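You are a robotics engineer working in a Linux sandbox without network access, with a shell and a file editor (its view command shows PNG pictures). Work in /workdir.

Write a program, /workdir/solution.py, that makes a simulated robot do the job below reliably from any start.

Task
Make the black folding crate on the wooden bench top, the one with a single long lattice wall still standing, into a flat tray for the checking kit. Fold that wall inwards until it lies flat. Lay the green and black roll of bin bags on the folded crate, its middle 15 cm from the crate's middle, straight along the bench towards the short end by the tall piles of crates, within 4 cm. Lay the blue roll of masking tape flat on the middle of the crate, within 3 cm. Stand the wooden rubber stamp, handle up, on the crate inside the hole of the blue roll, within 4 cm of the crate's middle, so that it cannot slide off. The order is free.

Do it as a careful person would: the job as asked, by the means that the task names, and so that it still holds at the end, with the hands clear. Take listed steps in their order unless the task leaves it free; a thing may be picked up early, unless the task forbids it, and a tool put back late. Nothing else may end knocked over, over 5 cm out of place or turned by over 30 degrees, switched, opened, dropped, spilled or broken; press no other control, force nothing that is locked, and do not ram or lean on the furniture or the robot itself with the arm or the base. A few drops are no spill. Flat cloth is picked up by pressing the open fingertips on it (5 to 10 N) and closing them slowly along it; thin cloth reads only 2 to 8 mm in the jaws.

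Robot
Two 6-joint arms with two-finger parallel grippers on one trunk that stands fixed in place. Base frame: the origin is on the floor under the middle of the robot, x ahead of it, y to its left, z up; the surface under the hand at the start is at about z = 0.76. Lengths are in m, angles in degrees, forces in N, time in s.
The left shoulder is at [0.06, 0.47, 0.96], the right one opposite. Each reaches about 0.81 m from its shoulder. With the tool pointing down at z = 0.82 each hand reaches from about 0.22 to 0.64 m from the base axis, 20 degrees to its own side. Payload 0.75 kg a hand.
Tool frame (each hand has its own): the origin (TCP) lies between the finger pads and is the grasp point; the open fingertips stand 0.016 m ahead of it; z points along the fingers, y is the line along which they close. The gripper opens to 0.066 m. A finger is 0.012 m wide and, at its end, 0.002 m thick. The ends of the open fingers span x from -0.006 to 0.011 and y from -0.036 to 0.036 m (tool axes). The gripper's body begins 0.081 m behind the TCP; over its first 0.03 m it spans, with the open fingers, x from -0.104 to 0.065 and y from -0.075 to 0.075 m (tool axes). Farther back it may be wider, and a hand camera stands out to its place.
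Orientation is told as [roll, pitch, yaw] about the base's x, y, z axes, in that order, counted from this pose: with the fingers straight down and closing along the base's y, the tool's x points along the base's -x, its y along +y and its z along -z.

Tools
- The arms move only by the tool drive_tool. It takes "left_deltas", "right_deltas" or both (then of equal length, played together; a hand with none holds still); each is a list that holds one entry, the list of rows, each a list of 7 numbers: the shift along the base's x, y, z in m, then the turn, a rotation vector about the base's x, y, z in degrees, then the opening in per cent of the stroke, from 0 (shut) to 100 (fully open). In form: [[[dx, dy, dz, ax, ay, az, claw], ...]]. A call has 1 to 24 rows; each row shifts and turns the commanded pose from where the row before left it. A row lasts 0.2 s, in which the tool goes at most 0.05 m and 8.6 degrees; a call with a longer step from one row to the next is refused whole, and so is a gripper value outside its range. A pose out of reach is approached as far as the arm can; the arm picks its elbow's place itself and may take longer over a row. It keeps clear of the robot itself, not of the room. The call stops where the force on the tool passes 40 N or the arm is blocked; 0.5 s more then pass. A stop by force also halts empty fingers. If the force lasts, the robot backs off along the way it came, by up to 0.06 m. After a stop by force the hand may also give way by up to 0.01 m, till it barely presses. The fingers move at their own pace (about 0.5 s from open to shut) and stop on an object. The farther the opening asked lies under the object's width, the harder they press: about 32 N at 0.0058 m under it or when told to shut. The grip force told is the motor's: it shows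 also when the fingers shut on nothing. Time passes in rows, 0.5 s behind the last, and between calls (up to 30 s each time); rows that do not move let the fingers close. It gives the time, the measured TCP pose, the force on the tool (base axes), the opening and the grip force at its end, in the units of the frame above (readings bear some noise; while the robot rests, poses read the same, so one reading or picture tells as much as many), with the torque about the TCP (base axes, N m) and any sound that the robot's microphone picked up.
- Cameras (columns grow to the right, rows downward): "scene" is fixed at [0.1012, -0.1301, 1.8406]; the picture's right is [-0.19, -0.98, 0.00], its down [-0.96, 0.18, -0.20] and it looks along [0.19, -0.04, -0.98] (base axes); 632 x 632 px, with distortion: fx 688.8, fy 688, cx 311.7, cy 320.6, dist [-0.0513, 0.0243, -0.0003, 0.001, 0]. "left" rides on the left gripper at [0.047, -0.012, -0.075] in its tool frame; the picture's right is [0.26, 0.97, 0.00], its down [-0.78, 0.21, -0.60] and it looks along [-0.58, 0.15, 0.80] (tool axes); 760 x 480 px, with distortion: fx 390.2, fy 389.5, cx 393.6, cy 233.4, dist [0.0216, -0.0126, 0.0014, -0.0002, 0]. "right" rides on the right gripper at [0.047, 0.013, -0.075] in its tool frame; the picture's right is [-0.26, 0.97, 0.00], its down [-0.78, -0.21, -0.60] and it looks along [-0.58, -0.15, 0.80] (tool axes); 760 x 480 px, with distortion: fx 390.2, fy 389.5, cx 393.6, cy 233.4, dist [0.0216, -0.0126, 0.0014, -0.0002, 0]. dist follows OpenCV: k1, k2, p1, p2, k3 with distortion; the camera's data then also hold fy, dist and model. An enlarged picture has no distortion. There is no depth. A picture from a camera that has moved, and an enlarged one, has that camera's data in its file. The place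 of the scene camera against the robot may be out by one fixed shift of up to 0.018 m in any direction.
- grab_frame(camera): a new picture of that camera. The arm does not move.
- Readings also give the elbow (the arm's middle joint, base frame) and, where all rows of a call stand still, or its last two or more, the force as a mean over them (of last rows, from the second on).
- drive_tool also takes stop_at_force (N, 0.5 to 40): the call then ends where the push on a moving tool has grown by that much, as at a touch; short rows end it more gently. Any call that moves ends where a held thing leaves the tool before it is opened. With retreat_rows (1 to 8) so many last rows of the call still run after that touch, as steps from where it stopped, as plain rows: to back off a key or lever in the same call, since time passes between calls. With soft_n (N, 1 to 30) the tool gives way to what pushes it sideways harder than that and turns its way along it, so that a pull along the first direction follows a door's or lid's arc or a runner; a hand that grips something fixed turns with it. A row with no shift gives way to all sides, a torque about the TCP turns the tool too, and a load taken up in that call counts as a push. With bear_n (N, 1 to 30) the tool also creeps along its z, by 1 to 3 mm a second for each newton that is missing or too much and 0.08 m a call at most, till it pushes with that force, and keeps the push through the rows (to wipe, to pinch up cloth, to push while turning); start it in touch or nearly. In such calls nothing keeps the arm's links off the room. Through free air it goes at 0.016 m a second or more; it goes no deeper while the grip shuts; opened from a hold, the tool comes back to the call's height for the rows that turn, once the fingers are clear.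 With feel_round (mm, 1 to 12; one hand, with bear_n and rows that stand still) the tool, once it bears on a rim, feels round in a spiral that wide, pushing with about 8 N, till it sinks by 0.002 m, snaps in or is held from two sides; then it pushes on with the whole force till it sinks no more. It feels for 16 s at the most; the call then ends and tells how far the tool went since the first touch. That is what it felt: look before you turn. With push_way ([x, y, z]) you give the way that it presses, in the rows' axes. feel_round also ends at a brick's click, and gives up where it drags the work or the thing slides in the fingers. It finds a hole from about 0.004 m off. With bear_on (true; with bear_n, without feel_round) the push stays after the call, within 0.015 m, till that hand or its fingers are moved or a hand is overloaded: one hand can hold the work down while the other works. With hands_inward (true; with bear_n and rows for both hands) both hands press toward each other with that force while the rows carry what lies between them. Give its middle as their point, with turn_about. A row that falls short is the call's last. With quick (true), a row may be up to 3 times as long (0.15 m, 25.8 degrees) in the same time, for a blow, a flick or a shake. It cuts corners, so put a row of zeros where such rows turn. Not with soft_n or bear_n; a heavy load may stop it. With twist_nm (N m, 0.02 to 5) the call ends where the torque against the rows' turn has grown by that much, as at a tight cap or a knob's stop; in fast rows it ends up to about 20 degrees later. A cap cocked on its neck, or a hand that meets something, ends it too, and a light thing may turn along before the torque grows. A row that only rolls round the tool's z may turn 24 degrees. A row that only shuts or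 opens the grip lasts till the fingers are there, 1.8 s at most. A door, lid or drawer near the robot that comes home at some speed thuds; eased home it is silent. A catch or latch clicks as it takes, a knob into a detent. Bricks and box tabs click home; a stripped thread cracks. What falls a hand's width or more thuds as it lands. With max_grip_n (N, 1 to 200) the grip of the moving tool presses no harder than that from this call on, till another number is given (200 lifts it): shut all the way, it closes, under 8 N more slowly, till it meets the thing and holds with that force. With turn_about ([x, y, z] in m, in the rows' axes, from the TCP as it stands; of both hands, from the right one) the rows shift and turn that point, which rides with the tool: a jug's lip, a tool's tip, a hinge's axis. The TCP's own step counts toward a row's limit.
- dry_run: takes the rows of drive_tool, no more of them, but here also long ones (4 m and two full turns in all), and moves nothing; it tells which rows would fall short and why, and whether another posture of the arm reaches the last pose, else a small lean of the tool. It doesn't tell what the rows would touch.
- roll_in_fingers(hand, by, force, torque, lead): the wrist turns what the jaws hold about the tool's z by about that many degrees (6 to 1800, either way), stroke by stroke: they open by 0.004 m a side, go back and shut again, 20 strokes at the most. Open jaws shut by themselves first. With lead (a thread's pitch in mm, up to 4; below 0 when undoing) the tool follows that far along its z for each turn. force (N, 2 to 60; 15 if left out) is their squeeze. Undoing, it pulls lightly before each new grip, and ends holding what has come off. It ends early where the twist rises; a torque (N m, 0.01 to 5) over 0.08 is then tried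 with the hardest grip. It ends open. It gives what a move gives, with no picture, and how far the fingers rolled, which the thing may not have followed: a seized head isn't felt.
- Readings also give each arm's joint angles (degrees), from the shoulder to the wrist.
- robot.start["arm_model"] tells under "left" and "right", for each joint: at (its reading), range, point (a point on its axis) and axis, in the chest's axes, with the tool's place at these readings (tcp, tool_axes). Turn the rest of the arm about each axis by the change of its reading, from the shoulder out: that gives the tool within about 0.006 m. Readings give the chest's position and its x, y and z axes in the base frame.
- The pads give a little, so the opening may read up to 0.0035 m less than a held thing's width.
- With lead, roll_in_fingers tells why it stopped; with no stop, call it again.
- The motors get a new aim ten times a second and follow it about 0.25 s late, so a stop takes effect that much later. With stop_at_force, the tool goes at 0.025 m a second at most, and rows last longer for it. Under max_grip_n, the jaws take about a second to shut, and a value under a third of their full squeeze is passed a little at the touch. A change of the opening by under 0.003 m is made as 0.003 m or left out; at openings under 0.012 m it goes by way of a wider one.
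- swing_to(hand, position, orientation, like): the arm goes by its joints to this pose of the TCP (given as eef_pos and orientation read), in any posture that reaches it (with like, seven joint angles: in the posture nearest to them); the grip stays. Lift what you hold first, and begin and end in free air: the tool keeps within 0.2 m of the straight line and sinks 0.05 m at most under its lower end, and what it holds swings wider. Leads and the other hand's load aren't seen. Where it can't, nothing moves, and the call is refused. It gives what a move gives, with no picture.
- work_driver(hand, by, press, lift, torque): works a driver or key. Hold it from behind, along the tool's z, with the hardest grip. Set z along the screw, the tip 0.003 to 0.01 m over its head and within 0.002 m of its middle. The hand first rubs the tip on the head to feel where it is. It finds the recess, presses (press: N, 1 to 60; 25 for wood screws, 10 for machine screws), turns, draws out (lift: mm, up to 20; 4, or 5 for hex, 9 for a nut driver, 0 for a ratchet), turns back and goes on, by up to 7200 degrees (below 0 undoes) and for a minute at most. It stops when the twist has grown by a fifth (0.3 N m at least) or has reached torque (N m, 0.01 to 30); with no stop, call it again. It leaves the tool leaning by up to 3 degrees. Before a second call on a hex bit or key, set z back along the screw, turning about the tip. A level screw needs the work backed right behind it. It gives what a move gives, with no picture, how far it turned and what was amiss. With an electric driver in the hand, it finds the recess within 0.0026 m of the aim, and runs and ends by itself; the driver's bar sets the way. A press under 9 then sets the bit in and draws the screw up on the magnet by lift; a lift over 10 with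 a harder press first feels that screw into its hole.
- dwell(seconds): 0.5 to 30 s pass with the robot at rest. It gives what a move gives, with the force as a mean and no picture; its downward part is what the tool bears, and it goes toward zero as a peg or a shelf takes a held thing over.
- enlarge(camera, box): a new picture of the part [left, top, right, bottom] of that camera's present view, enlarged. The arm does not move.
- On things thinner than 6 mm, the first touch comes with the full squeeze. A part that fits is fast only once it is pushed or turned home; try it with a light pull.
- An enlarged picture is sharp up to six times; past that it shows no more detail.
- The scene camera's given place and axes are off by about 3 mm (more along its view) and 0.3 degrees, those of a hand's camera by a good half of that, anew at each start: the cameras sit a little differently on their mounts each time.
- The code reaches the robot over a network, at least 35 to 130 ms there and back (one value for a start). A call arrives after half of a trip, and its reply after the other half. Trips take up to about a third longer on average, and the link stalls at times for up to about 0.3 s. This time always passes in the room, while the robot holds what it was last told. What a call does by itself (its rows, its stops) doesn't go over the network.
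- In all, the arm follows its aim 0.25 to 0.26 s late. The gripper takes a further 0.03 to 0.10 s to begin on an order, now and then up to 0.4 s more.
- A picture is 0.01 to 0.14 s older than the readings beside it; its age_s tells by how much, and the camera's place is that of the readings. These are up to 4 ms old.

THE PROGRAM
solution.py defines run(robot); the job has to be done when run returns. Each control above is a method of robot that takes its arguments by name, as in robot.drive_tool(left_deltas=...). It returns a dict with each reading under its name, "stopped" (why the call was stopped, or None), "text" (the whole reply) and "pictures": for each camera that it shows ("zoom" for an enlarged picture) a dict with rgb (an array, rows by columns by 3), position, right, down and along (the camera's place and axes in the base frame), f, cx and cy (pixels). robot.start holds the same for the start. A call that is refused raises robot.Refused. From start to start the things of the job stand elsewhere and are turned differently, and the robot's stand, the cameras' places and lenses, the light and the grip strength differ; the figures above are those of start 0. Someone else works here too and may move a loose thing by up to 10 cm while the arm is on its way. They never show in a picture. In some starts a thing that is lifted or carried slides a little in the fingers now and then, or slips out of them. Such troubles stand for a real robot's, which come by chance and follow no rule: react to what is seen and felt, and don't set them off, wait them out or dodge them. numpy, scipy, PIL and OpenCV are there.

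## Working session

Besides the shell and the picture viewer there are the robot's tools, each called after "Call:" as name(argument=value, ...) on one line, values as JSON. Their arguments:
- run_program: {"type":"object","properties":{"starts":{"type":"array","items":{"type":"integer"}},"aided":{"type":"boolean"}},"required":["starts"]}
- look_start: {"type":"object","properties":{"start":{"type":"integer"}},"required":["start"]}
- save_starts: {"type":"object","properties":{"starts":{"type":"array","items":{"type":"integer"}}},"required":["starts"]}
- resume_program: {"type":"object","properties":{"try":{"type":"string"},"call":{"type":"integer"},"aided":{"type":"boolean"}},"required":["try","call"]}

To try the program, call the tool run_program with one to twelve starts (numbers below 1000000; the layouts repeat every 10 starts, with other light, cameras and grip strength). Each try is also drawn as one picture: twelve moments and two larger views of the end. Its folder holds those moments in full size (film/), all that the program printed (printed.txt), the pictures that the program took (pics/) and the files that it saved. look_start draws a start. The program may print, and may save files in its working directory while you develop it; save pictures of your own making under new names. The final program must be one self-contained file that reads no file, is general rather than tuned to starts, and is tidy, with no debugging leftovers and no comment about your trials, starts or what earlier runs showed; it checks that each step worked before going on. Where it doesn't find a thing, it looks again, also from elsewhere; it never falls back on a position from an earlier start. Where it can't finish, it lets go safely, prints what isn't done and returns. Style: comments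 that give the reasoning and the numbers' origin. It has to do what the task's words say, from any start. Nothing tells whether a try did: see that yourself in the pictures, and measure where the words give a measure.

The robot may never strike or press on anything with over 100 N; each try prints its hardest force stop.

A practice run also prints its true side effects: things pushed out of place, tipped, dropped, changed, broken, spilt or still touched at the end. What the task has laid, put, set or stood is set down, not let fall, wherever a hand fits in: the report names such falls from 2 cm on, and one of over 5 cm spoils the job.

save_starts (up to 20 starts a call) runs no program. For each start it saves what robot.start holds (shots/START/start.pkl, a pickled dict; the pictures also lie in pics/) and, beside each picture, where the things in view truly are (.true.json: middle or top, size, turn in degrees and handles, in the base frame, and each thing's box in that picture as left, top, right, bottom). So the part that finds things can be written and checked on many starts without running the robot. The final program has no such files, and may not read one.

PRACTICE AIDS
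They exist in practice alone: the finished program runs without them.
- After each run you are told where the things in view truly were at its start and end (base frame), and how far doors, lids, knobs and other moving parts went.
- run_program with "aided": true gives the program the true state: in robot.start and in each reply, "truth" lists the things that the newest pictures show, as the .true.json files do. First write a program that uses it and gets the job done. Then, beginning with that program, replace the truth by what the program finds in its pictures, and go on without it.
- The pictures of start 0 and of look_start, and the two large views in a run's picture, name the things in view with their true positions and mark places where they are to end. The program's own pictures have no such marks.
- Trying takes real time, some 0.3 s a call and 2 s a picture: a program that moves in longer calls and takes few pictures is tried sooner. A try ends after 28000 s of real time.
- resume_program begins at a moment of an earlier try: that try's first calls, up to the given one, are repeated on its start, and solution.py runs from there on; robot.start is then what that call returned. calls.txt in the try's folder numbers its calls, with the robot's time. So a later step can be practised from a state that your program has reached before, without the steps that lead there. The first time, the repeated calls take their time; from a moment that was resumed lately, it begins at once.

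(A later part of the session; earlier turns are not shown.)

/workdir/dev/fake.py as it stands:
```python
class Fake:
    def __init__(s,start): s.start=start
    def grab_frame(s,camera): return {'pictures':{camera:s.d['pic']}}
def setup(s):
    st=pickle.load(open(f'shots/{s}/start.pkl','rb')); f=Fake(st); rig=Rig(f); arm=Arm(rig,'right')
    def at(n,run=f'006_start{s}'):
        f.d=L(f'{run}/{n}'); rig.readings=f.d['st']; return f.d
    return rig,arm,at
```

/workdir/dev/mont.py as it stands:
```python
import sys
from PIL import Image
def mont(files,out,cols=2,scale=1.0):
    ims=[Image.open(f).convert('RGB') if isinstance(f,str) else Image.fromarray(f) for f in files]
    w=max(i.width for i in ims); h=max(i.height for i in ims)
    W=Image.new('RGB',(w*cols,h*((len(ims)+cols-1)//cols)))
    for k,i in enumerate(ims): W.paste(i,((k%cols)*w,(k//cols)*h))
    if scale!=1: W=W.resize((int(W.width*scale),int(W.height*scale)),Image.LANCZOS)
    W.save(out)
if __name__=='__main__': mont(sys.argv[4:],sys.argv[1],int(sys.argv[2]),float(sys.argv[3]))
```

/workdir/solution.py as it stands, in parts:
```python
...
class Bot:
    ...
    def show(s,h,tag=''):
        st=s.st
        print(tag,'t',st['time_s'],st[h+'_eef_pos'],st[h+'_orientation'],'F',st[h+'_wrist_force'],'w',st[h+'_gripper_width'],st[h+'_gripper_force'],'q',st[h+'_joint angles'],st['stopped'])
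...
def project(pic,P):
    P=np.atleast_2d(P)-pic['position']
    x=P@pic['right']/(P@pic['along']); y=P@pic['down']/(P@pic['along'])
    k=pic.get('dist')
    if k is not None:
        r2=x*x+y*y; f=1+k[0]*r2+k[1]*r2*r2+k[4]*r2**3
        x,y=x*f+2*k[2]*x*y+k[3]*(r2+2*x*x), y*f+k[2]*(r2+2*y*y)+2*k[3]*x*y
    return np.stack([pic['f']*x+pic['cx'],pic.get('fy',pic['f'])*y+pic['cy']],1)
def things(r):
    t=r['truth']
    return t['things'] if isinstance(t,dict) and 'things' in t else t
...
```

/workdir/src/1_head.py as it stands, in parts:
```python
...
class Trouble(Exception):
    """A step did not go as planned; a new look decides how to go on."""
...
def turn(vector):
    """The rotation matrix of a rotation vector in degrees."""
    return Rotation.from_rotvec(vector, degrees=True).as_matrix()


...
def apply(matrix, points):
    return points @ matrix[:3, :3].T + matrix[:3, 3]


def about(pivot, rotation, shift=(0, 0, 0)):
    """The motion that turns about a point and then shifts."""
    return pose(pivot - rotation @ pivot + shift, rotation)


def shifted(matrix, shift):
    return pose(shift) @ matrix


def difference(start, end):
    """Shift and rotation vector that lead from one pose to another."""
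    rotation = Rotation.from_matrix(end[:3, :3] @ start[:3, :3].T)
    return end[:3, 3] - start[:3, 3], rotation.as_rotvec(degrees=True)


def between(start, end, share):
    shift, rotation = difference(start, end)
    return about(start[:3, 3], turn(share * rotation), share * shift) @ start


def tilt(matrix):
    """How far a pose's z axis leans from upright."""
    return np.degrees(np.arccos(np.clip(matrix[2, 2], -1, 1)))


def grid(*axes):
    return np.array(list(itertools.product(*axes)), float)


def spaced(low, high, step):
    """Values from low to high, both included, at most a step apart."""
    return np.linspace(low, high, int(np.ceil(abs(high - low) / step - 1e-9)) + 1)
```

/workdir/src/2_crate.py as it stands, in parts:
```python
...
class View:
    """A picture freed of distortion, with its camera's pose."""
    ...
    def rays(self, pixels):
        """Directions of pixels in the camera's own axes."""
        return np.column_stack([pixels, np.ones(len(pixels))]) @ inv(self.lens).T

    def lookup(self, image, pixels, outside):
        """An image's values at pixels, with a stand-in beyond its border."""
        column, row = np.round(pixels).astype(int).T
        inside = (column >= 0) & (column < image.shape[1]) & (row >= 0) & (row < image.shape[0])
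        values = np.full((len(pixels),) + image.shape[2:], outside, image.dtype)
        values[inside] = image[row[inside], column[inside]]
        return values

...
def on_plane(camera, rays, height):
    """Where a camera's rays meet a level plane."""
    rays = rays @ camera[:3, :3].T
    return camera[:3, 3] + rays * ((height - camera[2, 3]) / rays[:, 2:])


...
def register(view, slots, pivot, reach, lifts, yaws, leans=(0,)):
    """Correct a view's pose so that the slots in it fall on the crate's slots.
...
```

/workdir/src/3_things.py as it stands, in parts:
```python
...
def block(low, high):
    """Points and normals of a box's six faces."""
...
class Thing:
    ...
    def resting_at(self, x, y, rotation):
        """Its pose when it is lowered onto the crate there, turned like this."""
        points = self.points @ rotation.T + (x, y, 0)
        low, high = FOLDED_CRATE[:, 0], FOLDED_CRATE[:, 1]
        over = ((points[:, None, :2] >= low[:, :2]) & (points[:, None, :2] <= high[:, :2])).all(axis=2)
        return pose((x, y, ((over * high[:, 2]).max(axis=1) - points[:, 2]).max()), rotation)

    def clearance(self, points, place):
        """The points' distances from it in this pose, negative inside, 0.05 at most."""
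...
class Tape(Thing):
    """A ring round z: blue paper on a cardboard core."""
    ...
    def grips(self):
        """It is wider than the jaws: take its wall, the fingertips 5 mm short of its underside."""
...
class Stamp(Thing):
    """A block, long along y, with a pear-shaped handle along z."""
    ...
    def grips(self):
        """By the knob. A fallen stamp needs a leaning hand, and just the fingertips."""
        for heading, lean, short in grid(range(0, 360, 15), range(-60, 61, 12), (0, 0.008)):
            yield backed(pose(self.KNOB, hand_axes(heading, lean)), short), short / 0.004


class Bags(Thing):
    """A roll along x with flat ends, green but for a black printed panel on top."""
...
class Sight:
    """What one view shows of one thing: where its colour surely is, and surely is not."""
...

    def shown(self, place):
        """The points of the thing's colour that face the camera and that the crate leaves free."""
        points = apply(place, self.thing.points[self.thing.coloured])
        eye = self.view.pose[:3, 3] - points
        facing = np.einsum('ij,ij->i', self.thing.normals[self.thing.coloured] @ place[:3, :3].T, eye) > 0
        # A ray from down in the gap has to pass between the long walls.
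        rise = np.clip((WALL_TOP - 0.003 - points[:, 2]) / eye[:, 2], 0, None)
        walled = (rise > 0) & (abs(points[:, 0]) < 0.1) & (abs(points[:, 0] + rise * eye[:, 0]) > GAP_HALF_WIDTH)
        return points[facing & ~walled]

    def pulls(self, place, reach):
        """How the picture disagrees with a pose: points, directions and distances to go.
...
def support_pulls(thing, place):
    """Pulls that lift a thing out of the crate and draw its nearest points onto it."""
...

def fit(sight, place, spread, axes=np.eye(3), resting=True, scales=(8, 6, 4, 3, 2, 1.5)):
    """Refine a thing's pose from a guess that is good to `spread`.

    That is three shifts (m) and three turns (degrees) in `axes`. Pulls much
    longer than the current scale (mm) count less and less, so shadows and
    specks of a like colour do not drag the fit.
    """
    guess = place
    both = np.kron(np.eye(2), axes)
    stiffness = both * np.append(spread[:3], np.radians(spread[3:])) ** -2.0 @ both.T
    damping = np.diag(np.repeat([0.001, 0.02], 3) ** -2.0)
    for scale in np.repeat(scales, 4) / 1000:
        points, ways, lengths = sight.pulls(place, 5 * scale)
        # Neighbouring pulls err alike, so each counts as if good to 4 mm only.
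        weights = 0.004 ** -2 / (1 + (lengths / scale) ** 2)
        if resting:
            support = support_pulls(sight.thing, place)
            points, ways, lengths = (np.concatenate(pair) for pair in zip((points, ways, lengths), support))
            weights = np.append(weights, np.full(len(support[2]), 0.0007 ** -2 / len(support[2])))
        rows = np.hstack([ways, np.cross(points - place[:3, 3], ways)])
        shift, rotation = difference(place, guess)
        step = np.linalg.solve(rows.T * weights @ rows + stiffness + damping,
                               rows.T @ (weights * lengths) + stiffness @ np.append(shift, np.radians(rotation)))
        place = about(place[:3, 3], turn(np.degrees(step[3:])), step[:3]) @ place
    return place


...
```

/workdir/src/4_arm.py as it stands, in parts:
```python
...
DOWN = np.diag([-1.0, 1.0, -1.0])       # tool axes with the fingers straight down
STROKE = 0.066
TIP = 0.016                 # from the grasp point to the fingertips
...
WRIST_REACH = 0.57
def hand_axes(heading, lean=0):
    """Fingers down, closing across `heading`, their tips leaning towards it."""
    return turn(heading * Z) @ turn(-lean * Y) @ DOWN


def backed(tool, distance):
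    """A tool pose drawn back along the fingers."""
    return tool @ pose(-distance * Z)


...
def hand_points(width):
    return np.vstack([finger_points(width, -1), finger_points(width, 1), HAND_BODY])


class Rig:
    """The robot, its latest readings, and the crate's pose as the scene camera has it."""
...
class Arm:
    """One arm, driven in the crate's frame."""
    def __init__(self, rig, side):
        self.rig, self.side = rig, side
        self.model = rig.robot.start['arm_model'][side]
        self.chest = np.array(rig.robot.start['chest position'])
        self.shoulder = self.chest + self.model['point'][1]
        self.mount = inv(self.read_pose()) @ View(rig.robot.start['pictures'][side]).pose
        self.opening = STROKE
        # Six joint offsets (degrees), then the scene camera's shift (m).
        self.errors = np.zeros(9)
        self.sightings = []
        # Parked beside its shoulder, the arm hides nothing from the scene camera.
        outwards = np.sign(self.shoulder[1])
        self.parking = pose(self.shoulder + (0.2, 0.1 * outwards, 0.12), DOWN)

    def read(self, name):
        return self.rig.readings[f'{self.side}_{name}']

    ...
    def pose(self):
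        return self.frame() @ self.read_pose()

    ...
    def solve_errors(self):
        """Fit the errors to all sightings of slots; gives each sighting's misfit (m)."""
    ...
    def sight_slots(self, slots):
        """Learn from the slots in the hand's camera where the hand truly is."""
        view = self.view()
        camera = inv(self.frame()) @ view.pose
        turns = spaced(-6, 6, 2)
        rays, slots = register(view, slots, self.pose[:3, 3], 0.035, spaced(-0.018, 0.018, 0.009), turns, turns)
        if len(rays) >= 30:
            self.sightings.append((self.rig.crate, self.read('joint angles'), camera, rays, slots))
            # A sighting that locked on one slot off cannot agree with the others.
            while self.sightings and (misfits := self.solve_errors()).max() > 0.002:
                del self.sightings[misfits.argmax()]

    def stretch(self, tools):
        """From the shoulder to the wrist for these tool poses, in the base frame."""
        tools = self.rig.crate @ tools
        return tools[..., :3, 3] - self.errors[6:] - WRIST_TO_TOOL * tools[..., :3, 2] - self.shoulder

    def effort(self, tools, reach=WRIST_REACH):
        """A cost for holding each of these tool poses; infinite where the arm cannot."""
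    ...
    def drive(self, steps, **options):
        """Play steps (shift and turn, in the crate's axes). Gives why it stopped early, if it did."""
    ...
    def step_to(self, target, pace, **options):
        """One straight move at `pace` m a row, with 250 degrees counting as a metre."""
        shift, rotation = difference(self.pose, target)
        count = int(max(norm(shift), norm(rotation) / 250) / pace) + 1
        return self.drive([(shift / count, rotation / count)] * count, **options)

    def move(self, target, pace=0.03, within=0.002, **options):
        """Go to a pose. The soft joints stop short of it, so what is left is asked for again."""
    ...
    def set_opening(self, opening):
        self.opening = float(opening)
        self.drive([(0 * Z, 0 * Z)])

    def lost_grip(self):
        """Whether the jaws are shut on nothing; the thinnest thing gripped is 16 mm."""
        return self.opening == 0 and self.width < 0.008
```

View /workdir/pics/a.png

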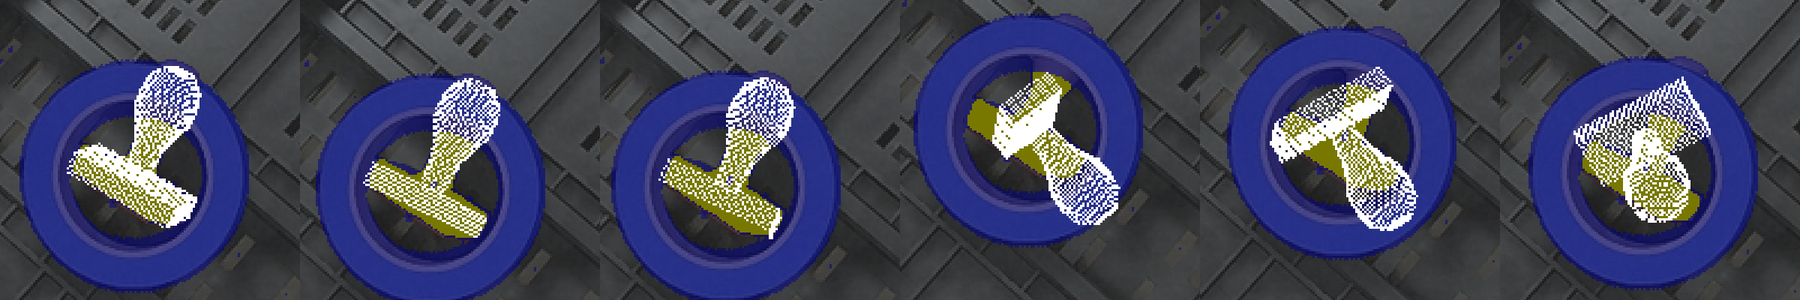

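```bash
cd /workdir; python3 - <<'E'
s=open('src/3_things.py').read()
a=s.index('def fit(')
s=s[:a]+'''def fit(sights, place, spread, axes=np.eye(3), resting=True):
    """Refine a thing's pose from a guess that is good to `spread`.

    That is three shifts (m) and three turns (degrees) in `axes`. Pulls much
    longer than a shrinking scale count less and less, so shadows and specks
    of a like colour do not drag the fit.
    """
    guess = place
    both = np.kron(np.eye(2), axes)
    stiffness = both * np.append(spread[:3], np.radians(spread[3:])) ** -2.0 @ both.T
    for scale in np.geomspace(0.01, 0.0015, 25):
        points, ways, lengths = map(np.concatenate, zip(*(sight.pulls(place, 5 * scale) for sight in sights)))
        # Neighbouring pulls err alike, so each counts as if good to 4 mm only.
        weights = 0.004 ** -2 / (1 + (lengths / scale) ** 2)
        if resting:
            support = support_pulls(sights[0].thing, place)
            points, ways, lengths = map(np.concatenate, zip((points, ways, lengths), support))
            weights = np.append(weights, np.full(len(support[2]), 0.0007 ** -2 / len(support[2])))
        rows = np.hstack([ways, np.cross(points - place[:3, 3], ways)])
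        damping = np.diag(np.repeat([0.5 * scale, 15 * scale], 3) ** -2.0)
        shift, rotation = difference(place, guess)
        step = np.linalg.solve(rows.T * weights @ rows + stiffness + damping,
                               rows.T @ (weights * lengths) + stiffness @ np.append(shift, np.radians(rotation)))
        place = about(place[:3, 3], turn(np.degrees(step[3:])), step[:3]) @ place
    return place


def locate(thing, views, others):
    """Search views for a thing anywhere on or beside the crate: its misfit and pose."""
    sights = [Sight(view, thing, others) for view in views]
    sights = [sight for sight in sights if sight.patches()]
    if not sights:
        return 1.0, None

    def guesses(rotations):
        for (_, *spot), rotation in itertools.product(sights[0].patches()[:2], rotations):
            upper = (thing.normals @ rotation[2] > 0) & thing.coloured
            yield thing.resting_at(*(spot - rotation[:2] @ thing.points[upper].mean(axis=0)), rotation)

    def best_of(starts, lean):
        places = [fit(sights, start, (0.05, 0.05, 0.05, lean, lean, 60)) for start in starts]
        misfits = [np.mean([sight.misfit(place) for sight in sights]) for place in places]
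        return min(misfits), places[np.argmin(misfits)]

    # A small tilt hardly shows. So a thing counts as upright unless a tilted
    # or fallen pose explains the pictures clearly better.
    misfit, place = best_of(guesses([turn(heading * Z) for heading in thing.headings]), 0.01)
    if misfit > 0.04:
        fallen = best_of([place, *guesses(thing.falls)], 60)
        if fallen[0] < 0.7 * misfit - 0.02:
            return fallen
    return misfit, place


'''
s=s.replace('''    def shown(self, place):''','''    def patches(self):
        """Area, x and y of the patches of colour over the crate, the largest first."""
        view, found = self.view, []
        count, labels = cv2.connectedComponents(cv2.dilate(self.colour, np.ones((9, 9), np.uint8)))
        for label in range(1, count):
            pixels = np.argwhere((labels == label) & (self.colour > 0))[:, ::-1]
            spot = on_plane(view.pose, view.rays([pixels.mean(axis=0)]), WALL_TOP + 0.02)[0]
            area = len(pixels) * (norm(spot - view.pose[:3, 3]) / view.lens[0, 0]) ** 2
            if abs(spot[0]) < 0.25 and abs(spot[1]) < 0.38 and area > 0.012 ** 2:
                found.append((area, *spot[:2]))
        return sorted(found, reverse=True)

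    def shown(self, place):''')
open('src/3_things.py','w').write(s)

s=open('src/4_arm.py').read()
s=s.replace('''        """Learn from the slots in the hand's camera where the hand truly is."""''','''        """Learn from the slots in the hand's camera where the hand truly is. Gives the view."""''')
s=s.replace('''                del self.sightings[misfits.argmax()]
''','''                del self.sightings[misfits.argmax()]
        view.pose = self.frame() @ camera
        return view
''')
open('src/4_arm.py','w').write(s)
E
cat > src/5_plan.py <<'E'
# ---------------------------------------------------------------- planning

def reach_out(target):
    """A pose short of a grasp, where the hand's camera has the thing in full view."""
    return target @ pose((0.03, 0, -0.075))


def worry(gap, least):
    """A cost for passing this near to something: none from 10 mm on."""
    return np.inf if gap < least else (max(0.01 - gap, 0) / 0.005) ** 2


class Space:
    """What a hand and its load must keep clear of."""

    def __init__(self, things):
        self.things, self.wall_up = things, True

    def others(self, thing=None):
        return [other for other in self.things if other is not thing and other.pose is not None]

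    def gaps(self, points, but=None):
        """The points' distances from the fixed surroundings, and from the loose things."""
        boxes = np.vstack([FOLDED_CRATE, NEIGHBOURS] + [STANDING_WALL] * self.wall_up)
        loose = [other.clearance(points, other.pose) for other in self.others(but)]
        return clearance(points, boxes), np.min([np.full(len(points), 0.05)] + loose, axis=0)

    def hand_gap(self, tool, opening, but=None):
        return np.min(self.gaps(apply(tool, hand_points(opening)), but))

    def opening_for(self, thing, place, tool, slacks):
        """The best opening for coming to or leaving a thing along the fingers, and its cost."""
        options = []
        for slack in slacks:
            opening = min(thing.width + 2 * slack, STROKE)
            hand = hand_points(opening)
            # Far from the fingertips, a degree of error already makes millimetres.
            pad = np.tile(np.where(hand[:, 2] < -0.06, 0.005, 0), 4)
            points = np.vstack([apply(backed(tool, distance), hand) for distance in (0, 0.015, 0.035, 0.06)])
            fixed, loose = (gap - pad for gap in self.gaps(points, thing))
            own = thing.clearance(points, place).min()
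            options.append((worry(fixed.min(), 0.002) + 2 * worry(loose.min(), 0.003) + worry(own, 0.003), opening))
        return min(options)

    def route(self, thing, start, goal, hold):
        """Poses that take a held thing to just over its goal, as low as will pass; or None.

        The thing stays low so that a slip does it no harm, and rises only
        where something is in its way.
        """
        body = thing.points[::5]
        hand = apply(hold, hand_points(thing.width))

        def free(place):
            load, fingers = self.gaps(apply(place, body), thing), self.gaps(apply(place, hand), thing)
            return min(load[0].min() - 0.014, load[1].min() - 0.016, np.min(fingers) - 0.008) >= 0

        def at_height(place, height):
            return shifted(place, (height - place[2, 3]) * Z)

        shift, rotation = difference(start, goal)
        path = [between(start, goal, share) for share in spaced(0, 1, 1 / (
            2 + norm(shift[:2]) / 0.015 + norm(rotation) / 12))]
        heights = [next((height for height in np.arange(place[2, 3], 0.25, 0.004)
                         if free(at_height(place, height))), None) for place in path]
        if None in heights:
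            return None
        low, high = max(heights[:2]), max(heights)
        rise = next((k - 1 for k, height in enumerate(heights) if height > low + 0.008), 0)
        corners = [at_height(start, high)] if rise == 0 else [
            at_height(start, low + 0.004), at_height(path[rise], low + 0.004), at_height(path[rise], high)]
        corners.append(at_height(goal, high))
        # Going straight up and straight down must not take another thing along.
        for end, top in ((start, corners[0]), (goal, corners[-1])):
            loose = [self.gaps(apply(between(end, top, share), body), thing)[1].min() for share in spaced(0, 1, 0.125)]
            if min(loose) < (min(0.003, loose[0] - 0.002) if end is start else 0.005):
                return None
        return corners

    def way(self, arm, target, opening):
        """Poses that take an empty hand to a target clear of everything; or None."""
        start = arm.pose
        least = min(0.02, self.hand_gap(start, opening) - 0.002, self.hand_gap(target, opening) - 0.002)

        def raised(tool, height):
            tool = shifted(tool, max(height - tool[2, 3], 0) * Z)
            while norm(wrist := arm.stretch(tool)) > WRIST_REACH:
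                tool = shifted(tool, -0.01 * (wrist * (1, 1, 0)) @ arm.rig.crate[:3, :3] / norm(wrist[:2]))
            return tool

        for height in (0, 0.17, 0.22, 0.27, 0.32):
            corners = [start, raised(start, height), raised(target, height), target] if height else [start, target]
            if all(self.hand_gap(between(a, b, share), opening) >= least
                   for a, b in zip(corners, corners[1:])
                   for share in spaced(0, 1, 0.03 / (0.03 + norm(difference(a, b)[0]) + norm(difference(a, b)[1]) / 500))):
                return corners[1:]
        return None


class Plan:
    """How one arm takes one thing to a goal. `hold` is the tool's pose in the thing's frame."""

    def __init__(self, arm, thing, hold, goal, route, opening, release):
        self.arm, self.thing, self.hold, self.goal = arm, thing, hold, goal
        self.route, self.opening, self.release = route, opening, release


def make_plan(space, arms, thing, goals, grips, held=False, failed=()):
    """The cheapest feasible choice of arm, grip and goal, or None.

    Goals and grips come as (pose, cost). Reach is cheap to judge, so it sorts
    the choices; the clearances are then worked out for the best ones only.
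    """
    (goals, goal_costs), (holds, grip_costs) = (map(np.array, zip(*pairs)) for pairs in (goals, grips))
    takes, puts = thing.pose @ holds, goals[:, None] @ holds
    turning = np.array([norm(difference(thing.pose, goal)[1]) for goal in goals])
    for tool in failed:
        grip_costs = grip_costs + 6 * (norm((takes - tool)[:, :3] * (1, 1, 1, 20), axis=(1, 2)) < 0.8)
    # An arm that has yet to be calibrated is brought in only where it clearly pays.
    costs = np.array([(0 if held else arm.effort(takes)) + arm.effort(puts) + grip_costs + 5 * (not arm.sightings)
                      + (goal_costs + (turning / 60) ** 2)[:, None] for arm in arms])
    openings, best, best_cost, tried = {}, None, np.inf, 0
    for index in np.argsort(costs, axis=None):
        which, goal, grip = np.unravel_index(index, costs.shape)
        arm, cost = arms[which], costs[which, goal, grip]
        if cost >= best_cost or tried > 400:
            break
        if grip not in openings:
            openings[grip] = (0, 0) if held else space.opening_for(thing, thing.pose, takes[grip], (0.013, 0.006))
        cost += openings[grip][0]
        if cost >= best_cost:
            continue
        tried += 1
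        leaving, release = space.opening_for(thing, goals[goal], puts[goal, grip], (0.01, 0.005))
        cost += leaving
        if cost >= best_cost - 0.3:
            continue
        route = space.route(thing, thing.pose, goals[goal], holds[grip])
        if route is None:
            tried += 10
        elif np.isfinite(arm.effort(np.array(route) @ holds[grip], WRIST_REACH + 0.012)).all():
            best, best_cost = Plan(arm, thing, holds[grip], goals[goal], route, openings[grip][1], release), cost
    return best


E
cat > src/6_job.py <<'E'
# ----------------------------------------------------------------- the job

# The tall piles of crates stand off the bench's end on the robot's right.
BAGS_SPOT = np.array([0, -0.15])
TOUCH = 15      # N; joint friction alone shifts the force reading by up to 12 N


class Job:
    def __init__(self, robot):
        self.rig = Rig(robot)
        self.arms = [Arm(self.rig, 'right'), Arm(self.rig, 'left')]
        self.bags, self.stamp, self.tape = Bags(), Stamp(), Tape()
        self.space = Space([self.bags, self.stamp, self.tape])
        self.crate_found = False
        self.failed = []        # tool poses at which a grasp did not work

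    # Looking

    def slots(self):
        return FAR_SLOTS if self.space.wall_up else np.vstack([FAR_SLOTS, NEAR_SLOTS])

    def scene_view(self, zoom_on=None):
        """The scene camera's picture, whole or enlarged round some points."""
        robot = self.rig.robot
        if zoom_on is None:
            view = View(robot.grab_frame(camera='scene')['pictures']['scene'])
        else:
            whole = View(robot.start['pictures']['scene'])
            pixels = whole.project(apply(self.rig.crate, zoom_on))[0].clip(0, whole.rgb.shape[1::-1])
            box = [*map(int, pixels.min(axis=0)), *map(int, pixels.max(axis=0))]
            view = View(robot.enlarge(camera='scene', box=box)['pictures']['zoom'])
        view.pose = inv(self.rig.crate) @ view.pose
        return view

    def place_crate(self, view, slots, reach, lifts, yaws):
        """Put the crate where a view shows its slots. Gives those, or None if too few."""
        before = view.pose
        _, matched = register(view, slots, np.zeros(3), reach, lifts, yaws)
        # The things hide about 25 of the far wall's 112 slots; chance matches 20 at most.
        if (matched[:, 0] > 0).sum() < 40:
            return None
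        self.rig.crate = self.rig.crate @ before @ inv(view.pose)
        return matched

    def find_crate(self):
        """Search the bench: the whole picture first, then enlarged parts of it."""
        for y, heading in itertools.product((None, 0, -0.25, 0.25), (0, -12, 12, -24, 24)):
            self.rig.crate = NOMINAL_CRATE @ pose((0, y or 0, 0), turn(heading * Z))
            view = self.scene_view(None if y is None else grid((-0.3, 0.3), (-0.45, 0.45), [WALL_TOP]))
            if self.place_crate(view, FAR_SLOTS, 0.2, spaced(-0.03, 0.03, 0.015), spaced(-6, 6, 0.75)) is not None:
                return
        raise Trouble('The crate is not to be seen')

    def survey(self):
        """Take the arms out of the way and see how everything stands."""
        for arm in self.arms:
            self.park(arm)
        if not self.crate_found:
            self.find_crate()
        view = self.scene_view(grid((-0.24, 0.24), (-0.34, 0.34), [WALL_TOP]))
        # The crate's height is taken once; after that it can only slide.
        matched = self.place_crate(view, np.vstack([FAR_SLOTS, NEAR_SLOTS]), 0.06,
                                   [0] if self.crate_found else spaced(-0.01, 0.01, 0.005), spaced(-5, 5, 0.5))
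        self.crate_found = matched is not None
        if matched is None:
            raise Trouble('The crate is not where it was')
        # The near wall's slots fall on their flat places only when it lies flat.
        self.space.wall_up = bool((matched[:, 0] < 0).sum() < 50)
        views = [view]
        doubtful = self.locate_all(views)
        # From above, a tape that rides on the stamp looks much like one that lies flat.
        if self.tape.pose is not None and norm(self.tape.pose[:2, 3]) < 0.09:
            doubtful.insert(0, self.tape)
        if doubtful and self.arms[0].sightings:
            for y in (0, -0.17, 0.17):
                target = doubtful[0].pose[:3, 3] if doubtful[0].pose is not None else np.array([0.05, y, WALL_TOP])
                views.append(self.side_view(target))
                self.locate_all(views)
                if doubtful[0].pose is not None:
                    break

    def locate_all(self, views):
        """Find the things, the stamp last as the others may hide it. Gives the doubtful ones."""
        found, doubtful = [], []
        for thing in (self.tape, self.bags, self.stamp):
            misfit, place = locate(thing, views, found)
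            if misfit > 0.35:
                place = None
            elif thing is self.tape and place[2, 2] < 0:
                place = place @ pose(rotation=DOWN)     # both its faces are alike
            thing.pose = place
            if place is not None:
                found.append(thing)
            if place is None or misfit > 0.08 or tilt(place) > 1:
                doubtful.append(thing)
        return doubtful

    def viewpoints(self, arm, heights):
        """Poses from which a hand can look at the crate, in easy reach and well clear."""
        tools = np.array([pose(place, hand_axes(heading, lean)) for *place, heading, lean in grid(
            spaced(-0.2, 0.1, 0.05), spaced(-0.35, 0.35, 0.05), heights, range(-100, 101, 20), (0, 15))])
        return tools[np.isfinite(arm.effort(tools, 0.55))]

    def side_view(self, target):
        """Look at a point with the right hand's camera, slantwise from 0.2 m."""
        arm = self.arms[0]
        tools = self.viewpoints(arm, (0.17, 0.2))
        # The fingers leave the upper half of the picture free.
        aim = apply(inv(arm.mount), np.array([-0.07, 0, 0.11]))
        local = (inv(tools @ arm.mount) @ np.append(target, 1))[:, :3]
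        for tool in tools[np.argsort(norm(local - aim, axis=1) + 0.005 * arm.effort(tools))]:
            if self.space.hand_gap(tool, STROKE) > 0.03:
                self.travel(arm, tool, STROKE)
                return arm.sight_slots(self.slots())
        raise Trouble('There is no place to look from')

    def calibrate(self, arm):
        """Sight the slots in several headings, each from where the most of them show."""
        tools = self.viewpoints(arm, (0.24, 0.29))
        lens = arm.view()
        slots = np.array([slot for slot in self.slots() if self.space.gaps(slot[None] + 0.02 * Z)[1] > 0.02])
        frame = arm.pose
        counts = []
        for tool in tools:
            pixels, depth = lens.project(apply(frame @ inv(tool), slots))
            counts.append(((lens.lookup(lens.covered, pixels, 1) == 0) & (depth > 0.1) & (depth < 0.42)).sum())
        headings = np.degrees(np.arctan2(-tools[:, 0, 1], tools[:, 1, 1])) * -np.sign(arm.shoulder[1])
        for low, high in ((-70, -10), (-10, 30), (30, 70), (70, 110)):
            for index in np.argsort(counts)[::-1]:
                if low < headings[index] < high and self.space.hand_gap(tools[index], STROKE) > 0.03:
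                    self.travel(arm, tools[index], STROKE)
                    arm.sight_slots(self.slots())
                    break
        if len(arm.sightings) < 2:
            arm.sightings.clear()
            raise Trouble(f"The {arm.side} hand's camera does not make out the crate")

    # Moving the empty hand

    def travel(self, arm, target, opening):
        corners = self.space.way(arm, target, max(opening, arm.opening))
        if corners is None:
            raise Trouble(f'The {arm.side} hand has no free way')
        arm.opening = opening
        for corner in corners:
            arm.move(corner, within=0.008)

    def park(self, arm):
        target = inv(self.rig.crate) @ shifted(arm.parking, arm.errors[6:])
        if norm(difference(arm.pose, target)[0]) > 0.03:
            self.travel(arm, target, STROKE)

    def withdraw(self, arm):
        """Out along the fingers, the way that they came in, then up over the things."""
        arm.step_to(backed(arm.pose, 0.06), 0.01)
        arm.step_to(shifted(arm.pose, max(0.17 - arm.pose[2, 3], 0) * Z), 0.025)

    # Folding the wall

    def fold(self):
        """Turn the wall out of its catch in the jaws, then let it down on one finger."""
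        arm, lean = self.arms[0], 33
        upright = hand_axes(90)
        leaning = turn(lean * Y) @ upright

        def under_edge(y, angle, depth):
            """The open hand, its lower finger reaching `depth` past the wall's free edge."""
            edge = HINGE + y * Y + turn(-angle * Y) @ (WALL_LENGTH * X)
            return pose(edge + leaning @ (0, STROKE / 2, depth - TIP), leaning)

        # The finger ends up in the gap, so it has to keep between the end walls.
        y = max((-0.05, -0.08, 0, 0.04, 0.08), key=lambda y: min(0.03, *(
            self.space.gaps(apply(backed(under_edge(y, angle, 0.01), back), hand_points(STROKE)))[1].min()
            for angle in (0, 20) for back in (0, 0.06))))
        hinge = HINGE + y * Y
        grasp = pose(hinge + (-WALL_THICKNESS / 2, 0, WALL_LENGTH - 0.031), upright)
        self.travel(arm, backed(grasp, 0.075), STROKE)
        arm.move(grasp, 0.015, 0.0015, stop_at_force=TOUCH)
        arm.set_opening(0)
        if abs(arm.width - WALL_THICKNESS) > 0.006:
            raise Trouble('The jaws did not close on the wall')
        # A plain push slides the light crate away before the catch gives;
        # bearing down on the wall keeps the crate where it is.
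        arm.drive([(0 * Z, 0 * Z)] * 6 + [(0 * Z, 1.5 * Y)] * 12, bear_n=15, turn_about=hinge)
        arm.step_to(backed(arm.pose, 0.005), 0.005)
        rest = difference(arm.pose, pose(rotation=leaning))[1][1]
        if arm.drive([(0 * Z, rest / 8 * Y)] * 8, turn_about=hinge) or arm.lost_grip():
            raise Trouble('The wall does not turn')
        # Open so that the lower finger stays put: the wall now leans on it.
        for opening in np.linspace(WALL_THICKNESS, STROKE, 5)[1:]:
            shift = (opening - max(arm.opening, WALL_THICKNESS)) / 2 * leaning[:, 1]
            arm.opening = opening
            arm.drive([(shift / 2, 0 * Z)] * 2)
        # The last few degrees go at under 1 cm/s, so that it lands without a bang.
        for angle, depth, pace in ((52, 0.025, 0.008), (35, 0.018, 0.008), (20, 0.014, 0.008),
                                   (9, 0.012, 0.005), (4, 0.011, 0.002), (0, 0.01, 0.001)):
            if stopped := arm.step_to(under_edge(y, angle, depth), pace):
                raise Trouble(f'The right hand {stopped}')
        arm.step_to(under_edge(y, 0, 0.01) @ pose((0, -0.006, 0)), 0.001)
        arm.step_to(shifted(arm.pose, (0.008, 0, 0.003)), 0.003)
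        self.withdraw(arm)

    # Moving a thing

    def goals(self, thing):
        """The poses in which the task lets a thing end, each with a cost."""
        if thing is self.bags:
            # Across the gap, so that it rests on both walls and clears the tape.
            spot, skews, ends = BAGS_SPOT, (0, -10, 10, -20, 20), (0, 180)
        elif thing is self.stamp:
            # Its block along the gap, which is then twice as wide as the block.
            spot, skews, ends = (0, 0), (0, -10, 10, -20, 20), (0, 180)
        else:
            spot, skews, ends = self.stamp.pose[:2, 3], [0], range(0, 360, 15)
        return [(thing.resting_at(*spot, turn((end + skew) * Z)), (skew / 12) ** 2) for end in ends for skew in skews]

    def in_place(self, thing):
        """With room to spare on the task's 3 and 4 cm, and the tape round the stamp."""
        if thing.pose is None or tilt(thing.pose) > (20 if thing is self.bags else 6):
            return False
        x, y, z = thing.pose[:3, 3]
        if thing is self.bags:
            return norm((x, y) - BAGS_SPOT) < 0.025 and abs(thing.pose[0, 0]) > np.cos(np.radians(35))
        if thing is self.stamp:
            return abs(x) < 0.012 and abs(y) < 0.015
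        return self.in_place(self.stamp) and norm((x, y) - self.stamp.pose[:2, 3]) < 0.01

    def spots_aside(self, thing, rotations):
        """Free places on the flat walls, off the others' goals, the nearer the cheaper."""
        spots = []
        for x, y in grid([0.105] if self.space.wall_up else [-0.105, 0.105], spaced(-0.2, 0.2, 0.04)):
            for rotation in rotations:
                place = thing.resting_at(x, y, rotation)
                points = apply(place, thing.points[::10])
                on_middle = thing is not self.stamp and norm(points[:, :2], axis=1).min() < 0.075
                on_spot = thing is not self.bags and (abs(points[:, :2] - BAGS_SPOT) < (0.11, 0.045)).all(axis=1).any()
                if not on_middle and not on_spot and self.space.gaps(points, thing)[1].min() > 0.03:
                    spots.append((place, 10 * norm(place[:2, 3] - thing.pose[:2, 3]) + 15 * abs(y) + 10 * x))
        return spots

    def next_plan(self):
        """Take a thing to its goal if one can go; else clear the way, or get a better hold."""
        space = self.space
        waiting = [thing for thing in space.others() if not self.in_place(thing)]
        ready = [thing for thing in waiting if thing is not self.tape or self.in_place(self.stamp)]
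        if space.wall_up:
            choices = [(thing, None) for thing in self.in_sweep()]
        else:
            # Too near to a waiting thing, or to its goal.
            crowding = [other for other in space.others() if any(
                other.clearance(apply(place, thing.points[::10]), other.pose).min() < 0.035
                for thing in ready if thing is not other for place in (thing.pose, self.goals(thing)[0][0]))
                and not (other is self.stamp and self.in_place(other))]
            choices = [(thing, self.goals(thing)) for thing in ready] + [(thing, None) for thing in crowding + ready]
        for thing, goals in choices:
            goals = goals or self.spots_aside(thing, [turn(heading * Z) for heading in range(0, 360, 30)])
            if goals and (plan := make_plan(space, self.arms, thing, goals, list(thing.grips()), failed=self.failed)):
                return plan
        raise Trouble('No thing can be taken where it lies')

    def in_sweep(self):
        """The things on which the wall would come down."""
        return [thing for thing in self.space.others()
                if apply(thing.pose, thing.points)[:, 0].min() < 0.005 - GAP_HALF_WIDTH]

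    def look_again(self, arm, thing, limit):
        """Refine a resting thing's pose as this hand sees it. It must be about where it was."""
        sight = Sight(arm.view(), thing, self.space.others(thing))
        lean = 1 if tilt(thing.pose) < 1 else 5
        place = fit([sight], thing.pose, (0.01, 0.01, 0.003, lean, lean, 10))
        if sight.misfit(place) > 0.3 or norm(place[:3, 3] - thing.pose[:3, 3]) > limit:
            raise Trouble(f'The {thing.name} is not where it was')
        thing.pose = place
        return sight

    def take(self, plan):
        arm, thing = plan.arm, plan.thing
        self.travel(arm, reach_out(thing.pose @ plan.hold), plan.opening)
        self.look_again(arm, thing, 0.015)
        arm.move(backed(thing.pose @ plan.hold, 0.05), 0.02, 0.003)
        self.look_again(arm, thing, 0.008)
        self.failed.append(thing.pose @ plan.hold)
        arm.move(thing.pose @ plan.hold, 0.01, stop_at_force=TOUCH)
        self.look_again(arm, thing, 0.008)
        arm.move(thing.pose @ plan.hold, 0.01, stop_at_force=TOUCH)
        arm.set_opening(0)
        # The pads give by up to 3.5 mm.
        if not -0.007 < arm.width - thing.width < 0.005:
            raise Trouble(f'The jaws did not close on the {thing.name}')
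        self.failed.pop()

    def carry(self, plan):
        """Take the held thing along its route, watching it in the fingers, and set it down."""
        arm, thing = plan.arm, plan.thing

        def seen_in_hand(sight, guess):
            # Between two flat pads it can only slide along them and swivel.
            tool = arm.pose
            place = fit([sight], tool @ guess, (0.01, 0.001, 0.015, 2, 15, 2), tool[:3, :3], resting=False)
            return inv(tool) @ place

        sight = self.look_again(arm, thing, 0.015)
        plan.hold = inv(thing.pose) @ arm.pose
        seen = seen_in_hand(sight, inv(plan.hold))
        slides = 0
        while plan.route:
            corner = plan.route[0]
            share = 0.07 / (1e-6 + norm(corner[:2, 3] - thing.pose[:2, 3]))
            place = corner if share > 0.8 else between(thing.pose, corner, share)
            arm.move(place @ plan.hold, 0.012, 0.003)
            if arm.lost_grip():
                raise Trouble(f'The {thing.name} slipped out')
            thing.pose = arm.pose @ inv(plan.hold)
            now = seen_in_hand(Sight(arm.view(), thing, self.space.others(thing)), seen)
            # Only the change counts: the fit's own bias is the same in both pictures.
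            if norm(apply(now, thing.points) - apply(seen, thing.points), axis=1).max() > 0.006:
                plan.hold, seen, slides = plan.hold @ seen @ inv(now), now, slides + 1
                thing.pose = arm.pose @ inv(plan.hold)
                self.replan(plan)
                if slides > 6:
                    raise Trouble(f'The {thing.name} keeps sliding')
            elif place is corner:
                plan.route.pop(0)
        self.set_down(plan)

    def replan(self, plan):
        """Find a new route for a held thing: to its goal if possible, else aside."""
        thing = plan.thing
        upright = [turn(heading * Z) for heading in range(0, 360, 30)]
        for goals in ([(plan.goal, 0)], self.spots_aside(thing, upright + [thing.pose[:3, :3]])):
            if goals and (new := make_plan(self.space, [plan.arm], thing, goals, [(plan.hold, 0)], held=True)):
                plan.goal, plan.route, plan.release = new.goal, new.route, new.release
                return
        raise Trouble(f'The {thing.name} cannot be carried on')

    def set_down(self, plan):
        arm, tool = plan.arm, plan.goal @ plan.hold
        arm.move(shifted(tool, 0.006 * Z), 0.008, stop_at_force=TOUCH)
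        # One step to 3 mm under the reckoned height: the soft arm (2.5 N/mm)
        # makes that a light touch. Asking again would only press harder.
        arm.step_to(shifted(tool, -0.003 * Z), 0.003)
        arm.set_opening(plan.release)
        plan.thing.pose = plan.goal
        self.withdraw(arm)

    def back_off(self):
        """After trouble: lower what a hand still holds till it touches, let go and withdraw."""
        for arm in self.arms:
            if arm.opening == 0 and not arm.lost_grip():
                arm.step_to(shifted(arm.pose, -0.08 * Z), 0.004, stop_at_force=TOUCH)
                arm.set_opening(min(arm.width + 0.014, STROKE))
            if arm.pose[2, 3] < 0.18:
                self.withdraw(arm)

    # The whole

    def undone(self):
        steps = ['folding the wall'] * self.space.wall_up
        return steps + [f'placing the {thing.name}' for thing in self.space.things if not self.in_place(thing)]

    def advance(self):
        """Do the one next thing that the last survey calls for."""
        if not self.arms[0].sightings:
            self.calibrate(self.arms[0])
        elif self.space.wall_up and not self.in_sweep():
            self.fold()
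        else:
            plan = self.next_plan()
            if not plan.arm.sightings:
                self.calibrate(plan.arm)
                return
            self.take(plan)
            self.carry(plan)


def run(robot):
    job = Job(robot)
    # Five rounds do the job when all goes well; the rest are for mishaps.
    for _ in range(24):
        try:
            job.survey()
            if not job.undone():
                print('Done: the wall lies flat and the kit is in place.')
                break
            job.advance()
        except (Trouble, robot.Refused) as trouble:
            print(f'{trouble}; looking again.')
            job.back_off()
    else:
        print('Not done:', ', '.join(job.undone()) or 'the last check')
    for arm in job.arms:
        job.park(arm)
E
cat > dev/hook.py <<'E'


# ======================= DEV HOOK
import pickle, time, traceback, functools
np.set_printoptions(precision=1,suppress=True,linewidth=200)
_run=run; G={'n':0,'truth':{},'c0':None}
def log(*a): open('log.txt','a').write(' '.join(map(str,a))+'\n')
def mm(T): return '(%s|%s)'%(' '.join('%.0f'%v for v in T[:3,3]*1000),' '.join('%.0f'%v for v in Rotation.from_matrix(T[:3,:3]).as_rotvec(degrees=True)))
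def tr(name):
    t=G['truth'].get(name); c=G['truth'].get('folding crate')
    if not t or not c: return ''
    p=turn(-(c['yaw']+90)*Z)@(np.array(t['centre'])-[*c['centre'][:2],0.76])
    return 'true(%s|yaw %d tilt %d)%s'%(' '.join('%.0f'%v for v in p*1000),t['yaw'],t['tilt'],'' if t['n']==G['n'] else '*')
class Proxy:
    def __init__(s,r): s._r=r; s.start=r.start; s.Refused=r.Refused; s._see(r.start)
    def _see(s,r):
        for t in r.get('truth') or []:
            nm=t['name']
            if nm=='side flap': nm+='N' if t['axis'][1]<0 else 'F'
            G['truth'][nm]=dict(t,n=G['n'])
    def __getattr__(s,name):
        f=getattr(s._r,name)
        def g(**k):
            r=f(**k); G['n']+=1
            if name in('grab_frame','enlarge'):
                s._see(r); j=G['job']
                pickle.dump(dict(pic=list(r['pictures'].values())[0],truth=r.get('truth'),st={k:v for k,v in j.rig.readings.items() if k!='pictures'},crate=j.rig.crate,errors=[a.errors for a in j.arms],things=[t.pose for t in j.space.things]),open('p%03d.pkl'%G['n'],'wb'))
            else:
                h='right' if 'right_deltas' in k else 'left'
                heard=[l for l in r['text'].split('\n') if 'heard' in l]
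                if r['stopped'] or heard: log('    #%d'%G['n'],'STOP',r['stopped'],heard)
                open('moves.txt','a').write('#%d %s n%d %s %s %s F%s w%s\n'%(G['n'],h[0],len(k[h+'_deltas'][0]),{a:b for a,b in k.items() if 'deltas' not in a and a!='turn_about'} or '',np.sum(k[h+'_deltas'][0],0)[:3]*1000,np.array(r[h+'_eef_pos'])*1000,r[h+'_wrist_force'],r[h+'_gripper_width']))
            return r
        return g
def hook(cls,name,after):
    f=getattr(cls,name) if cls else globals()[name]
    @functools.wraps(f)
    def g(*a,**k):
        t0=time.process_time()
        try: r=f(*a,**k)
        except Trouble as e:
            if not getattr(e,'seen',0): log('  #%d TROUBLE in'%G['n'],name,e); e.seen=1
            raise
        if after: after(r,time.process_time()-t0,*a,**k)
        return r
    setattr(cls,name,g) if cls else globals().__setitem__(name,g)
def _survey(r,t,j):
    c=G['truth'].get('folding crate'); G['c0']=G['c0'] or c
    log('#%d t=%.0f survey cpu %.0f crate'%(G['n'],j.rig.readings['time_s'],t),mm(j.rig.crate),'wall_up',j.space.wall_up,'moved',c and (np.array(c['centre'])-G['c0']['centre'])*1000,G['truth'].get('side flapN',{}).get('now'))
    for th in j.space.things: log('   ',th.name,None if th.pose is None else mm(th.pose),'%.2f'%G.get(th.name,-1),tr(th.name),'OK' if j.in_place(th) else '')
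hook(Job,'survey',_survey)
hook(None,'locate',lambda r,t,th,*a:G.__setitem__(th.name,r[0]))
hook(Arm,'sight_slots',lambda r,t,a,s:log('  #%d slots'%G['n'],mm(a.pose @ pose(rotation=DOWN)),[len(x[3]) for x in a.sightings],a.solve_errors()*1000 if a.sightings else '',a.errors[:6],a.errors[6:]*1000))
hook(None,'make_plan',lambda p,t,sp,arms,th,*a,**k:log('  plan cpu %.1f'%t,th.name,p and (p.arm.side,'take',mm(th.pose@p.hold@pose(rotation=DOWN)),'d %.3f'%norm(p.arm.stretch(th.pose@p.hold)),'goal',mm(p.goal),'put',mm(p.goal@p.hold@pose(rotation=DOWN)),'open %.0f %.0f'%(p.opening*1000,p.release*1000),[mm(r) for r in p.route])))
def _fit(r,t,sights,place,spread,*a,**k):
    if spread[0]<0.05: log('    #%d %s'%(G['n'],'hand' if a else 'rest'),mm(r),'%.2f'%sights[0].misfit(r),tr(sights[0].thing.name))
hook(None,'fit',_fit)
for n in('fold','take','carry','set_down','calibrate','next_plan','back_off'): hook(Job,n,lambda r,t,*a,n=n:log('  #%d %s done'%(G['n'],n)) if n in('fold','take','set_down','back_off') else None)
_init=Job.__init__
def _i(s,r): _init(s,r); G['job']=s
Job.__init__=_i
def run(robot):
    try: _run(Proxy(robot))
    except Exception: log(traceback.format_exc()); raise
E
cat > dev/build.sh <<'E'
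#!/bin/sh
cd /workdir; cat src/[0-9]_*.py > solution.py
[ "$1" = clean ] || cat dev/hook.py >> solution.py
python3 -m py_compile solution.py
E
chmod +x dev/build.sh; dev/build.sh
cat > dev/t6.py <<'E'
exec(open('dev/data.py').read()); exec(open('dev/fake.py').read())
def mm(T): return '(%s|%s)'%(' '.join('%.0f'%v for v in T[:3,3]*1000),' '.join('%.0f'%v for v in Rotation.from_matrix(T[:3,:3]).as_rotvec(degrees=True)))
for s,c in ((4,(0.44,-0.139,0.76)),(5,(0.385,-0.1,0.76))):
    j=Job(Fake(pickle.load(open(f'shots/{s}/start.pkl','rb')))); j.rig.crate=pose(c); j.space.wall_up=False; j.arms[0].sightings=[1]
    for th,xy in ((j.bags,(0.12,-0.181)),(j.stamp,(0.12,0)),(j.tape,(0.105,0.15))): th.pose=th.resting_at(*xy,np.eye(3))
    while j.undone():
        t0=time.time(); p=j.next_plan(); th=p.thing
        print('%.1f'%(time.time()-t0),th.name,p.arm.side,'take',mm(th.pose@p.hold@pose(rotation=DOWN)),'d %.3f'%norm(p.arm.stretch(th.pose@p.hold)),'goal',mm(p.goal),'put',mm(p.goal@p.hold@pose(rotation=DOWN)),'open %.0f %.0f'%(p.opening*1000,p.release*1000),[mm(r) for r in p.route])
        th.pose=p.goal
E
python3 dev/t6.py
```

```text
0.7 roll of bin bags right take (120 -181 68|0 -10 0) d 0.493 goal (0 -150 68|0 0 0) put (0 -150 68|0 -10 0) open 66 66 ['(120 -181 217|0 0 0)', '(0 -150 217|0 0 0)']
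0.4 rubber stamp right take (120 0 100|6 -23 30) d 0.525 goal (0 0 47|0 0 0) put (0 0 66|6 -23 30) open 58 52 ['(120 0 99|0 0 0)', '(0 0 99|0 0 0)']Traceback (most recent call last):
  File "/workdir/dev/t6.py", line 7, in <module>
    t0=time.time(); p=j.next_plan(); th=p.thing
                      ~~~~~~~~~~~^^
  File "<string>", line 1148, in next_plan
Trouble: No thing can be taken where it lies
```

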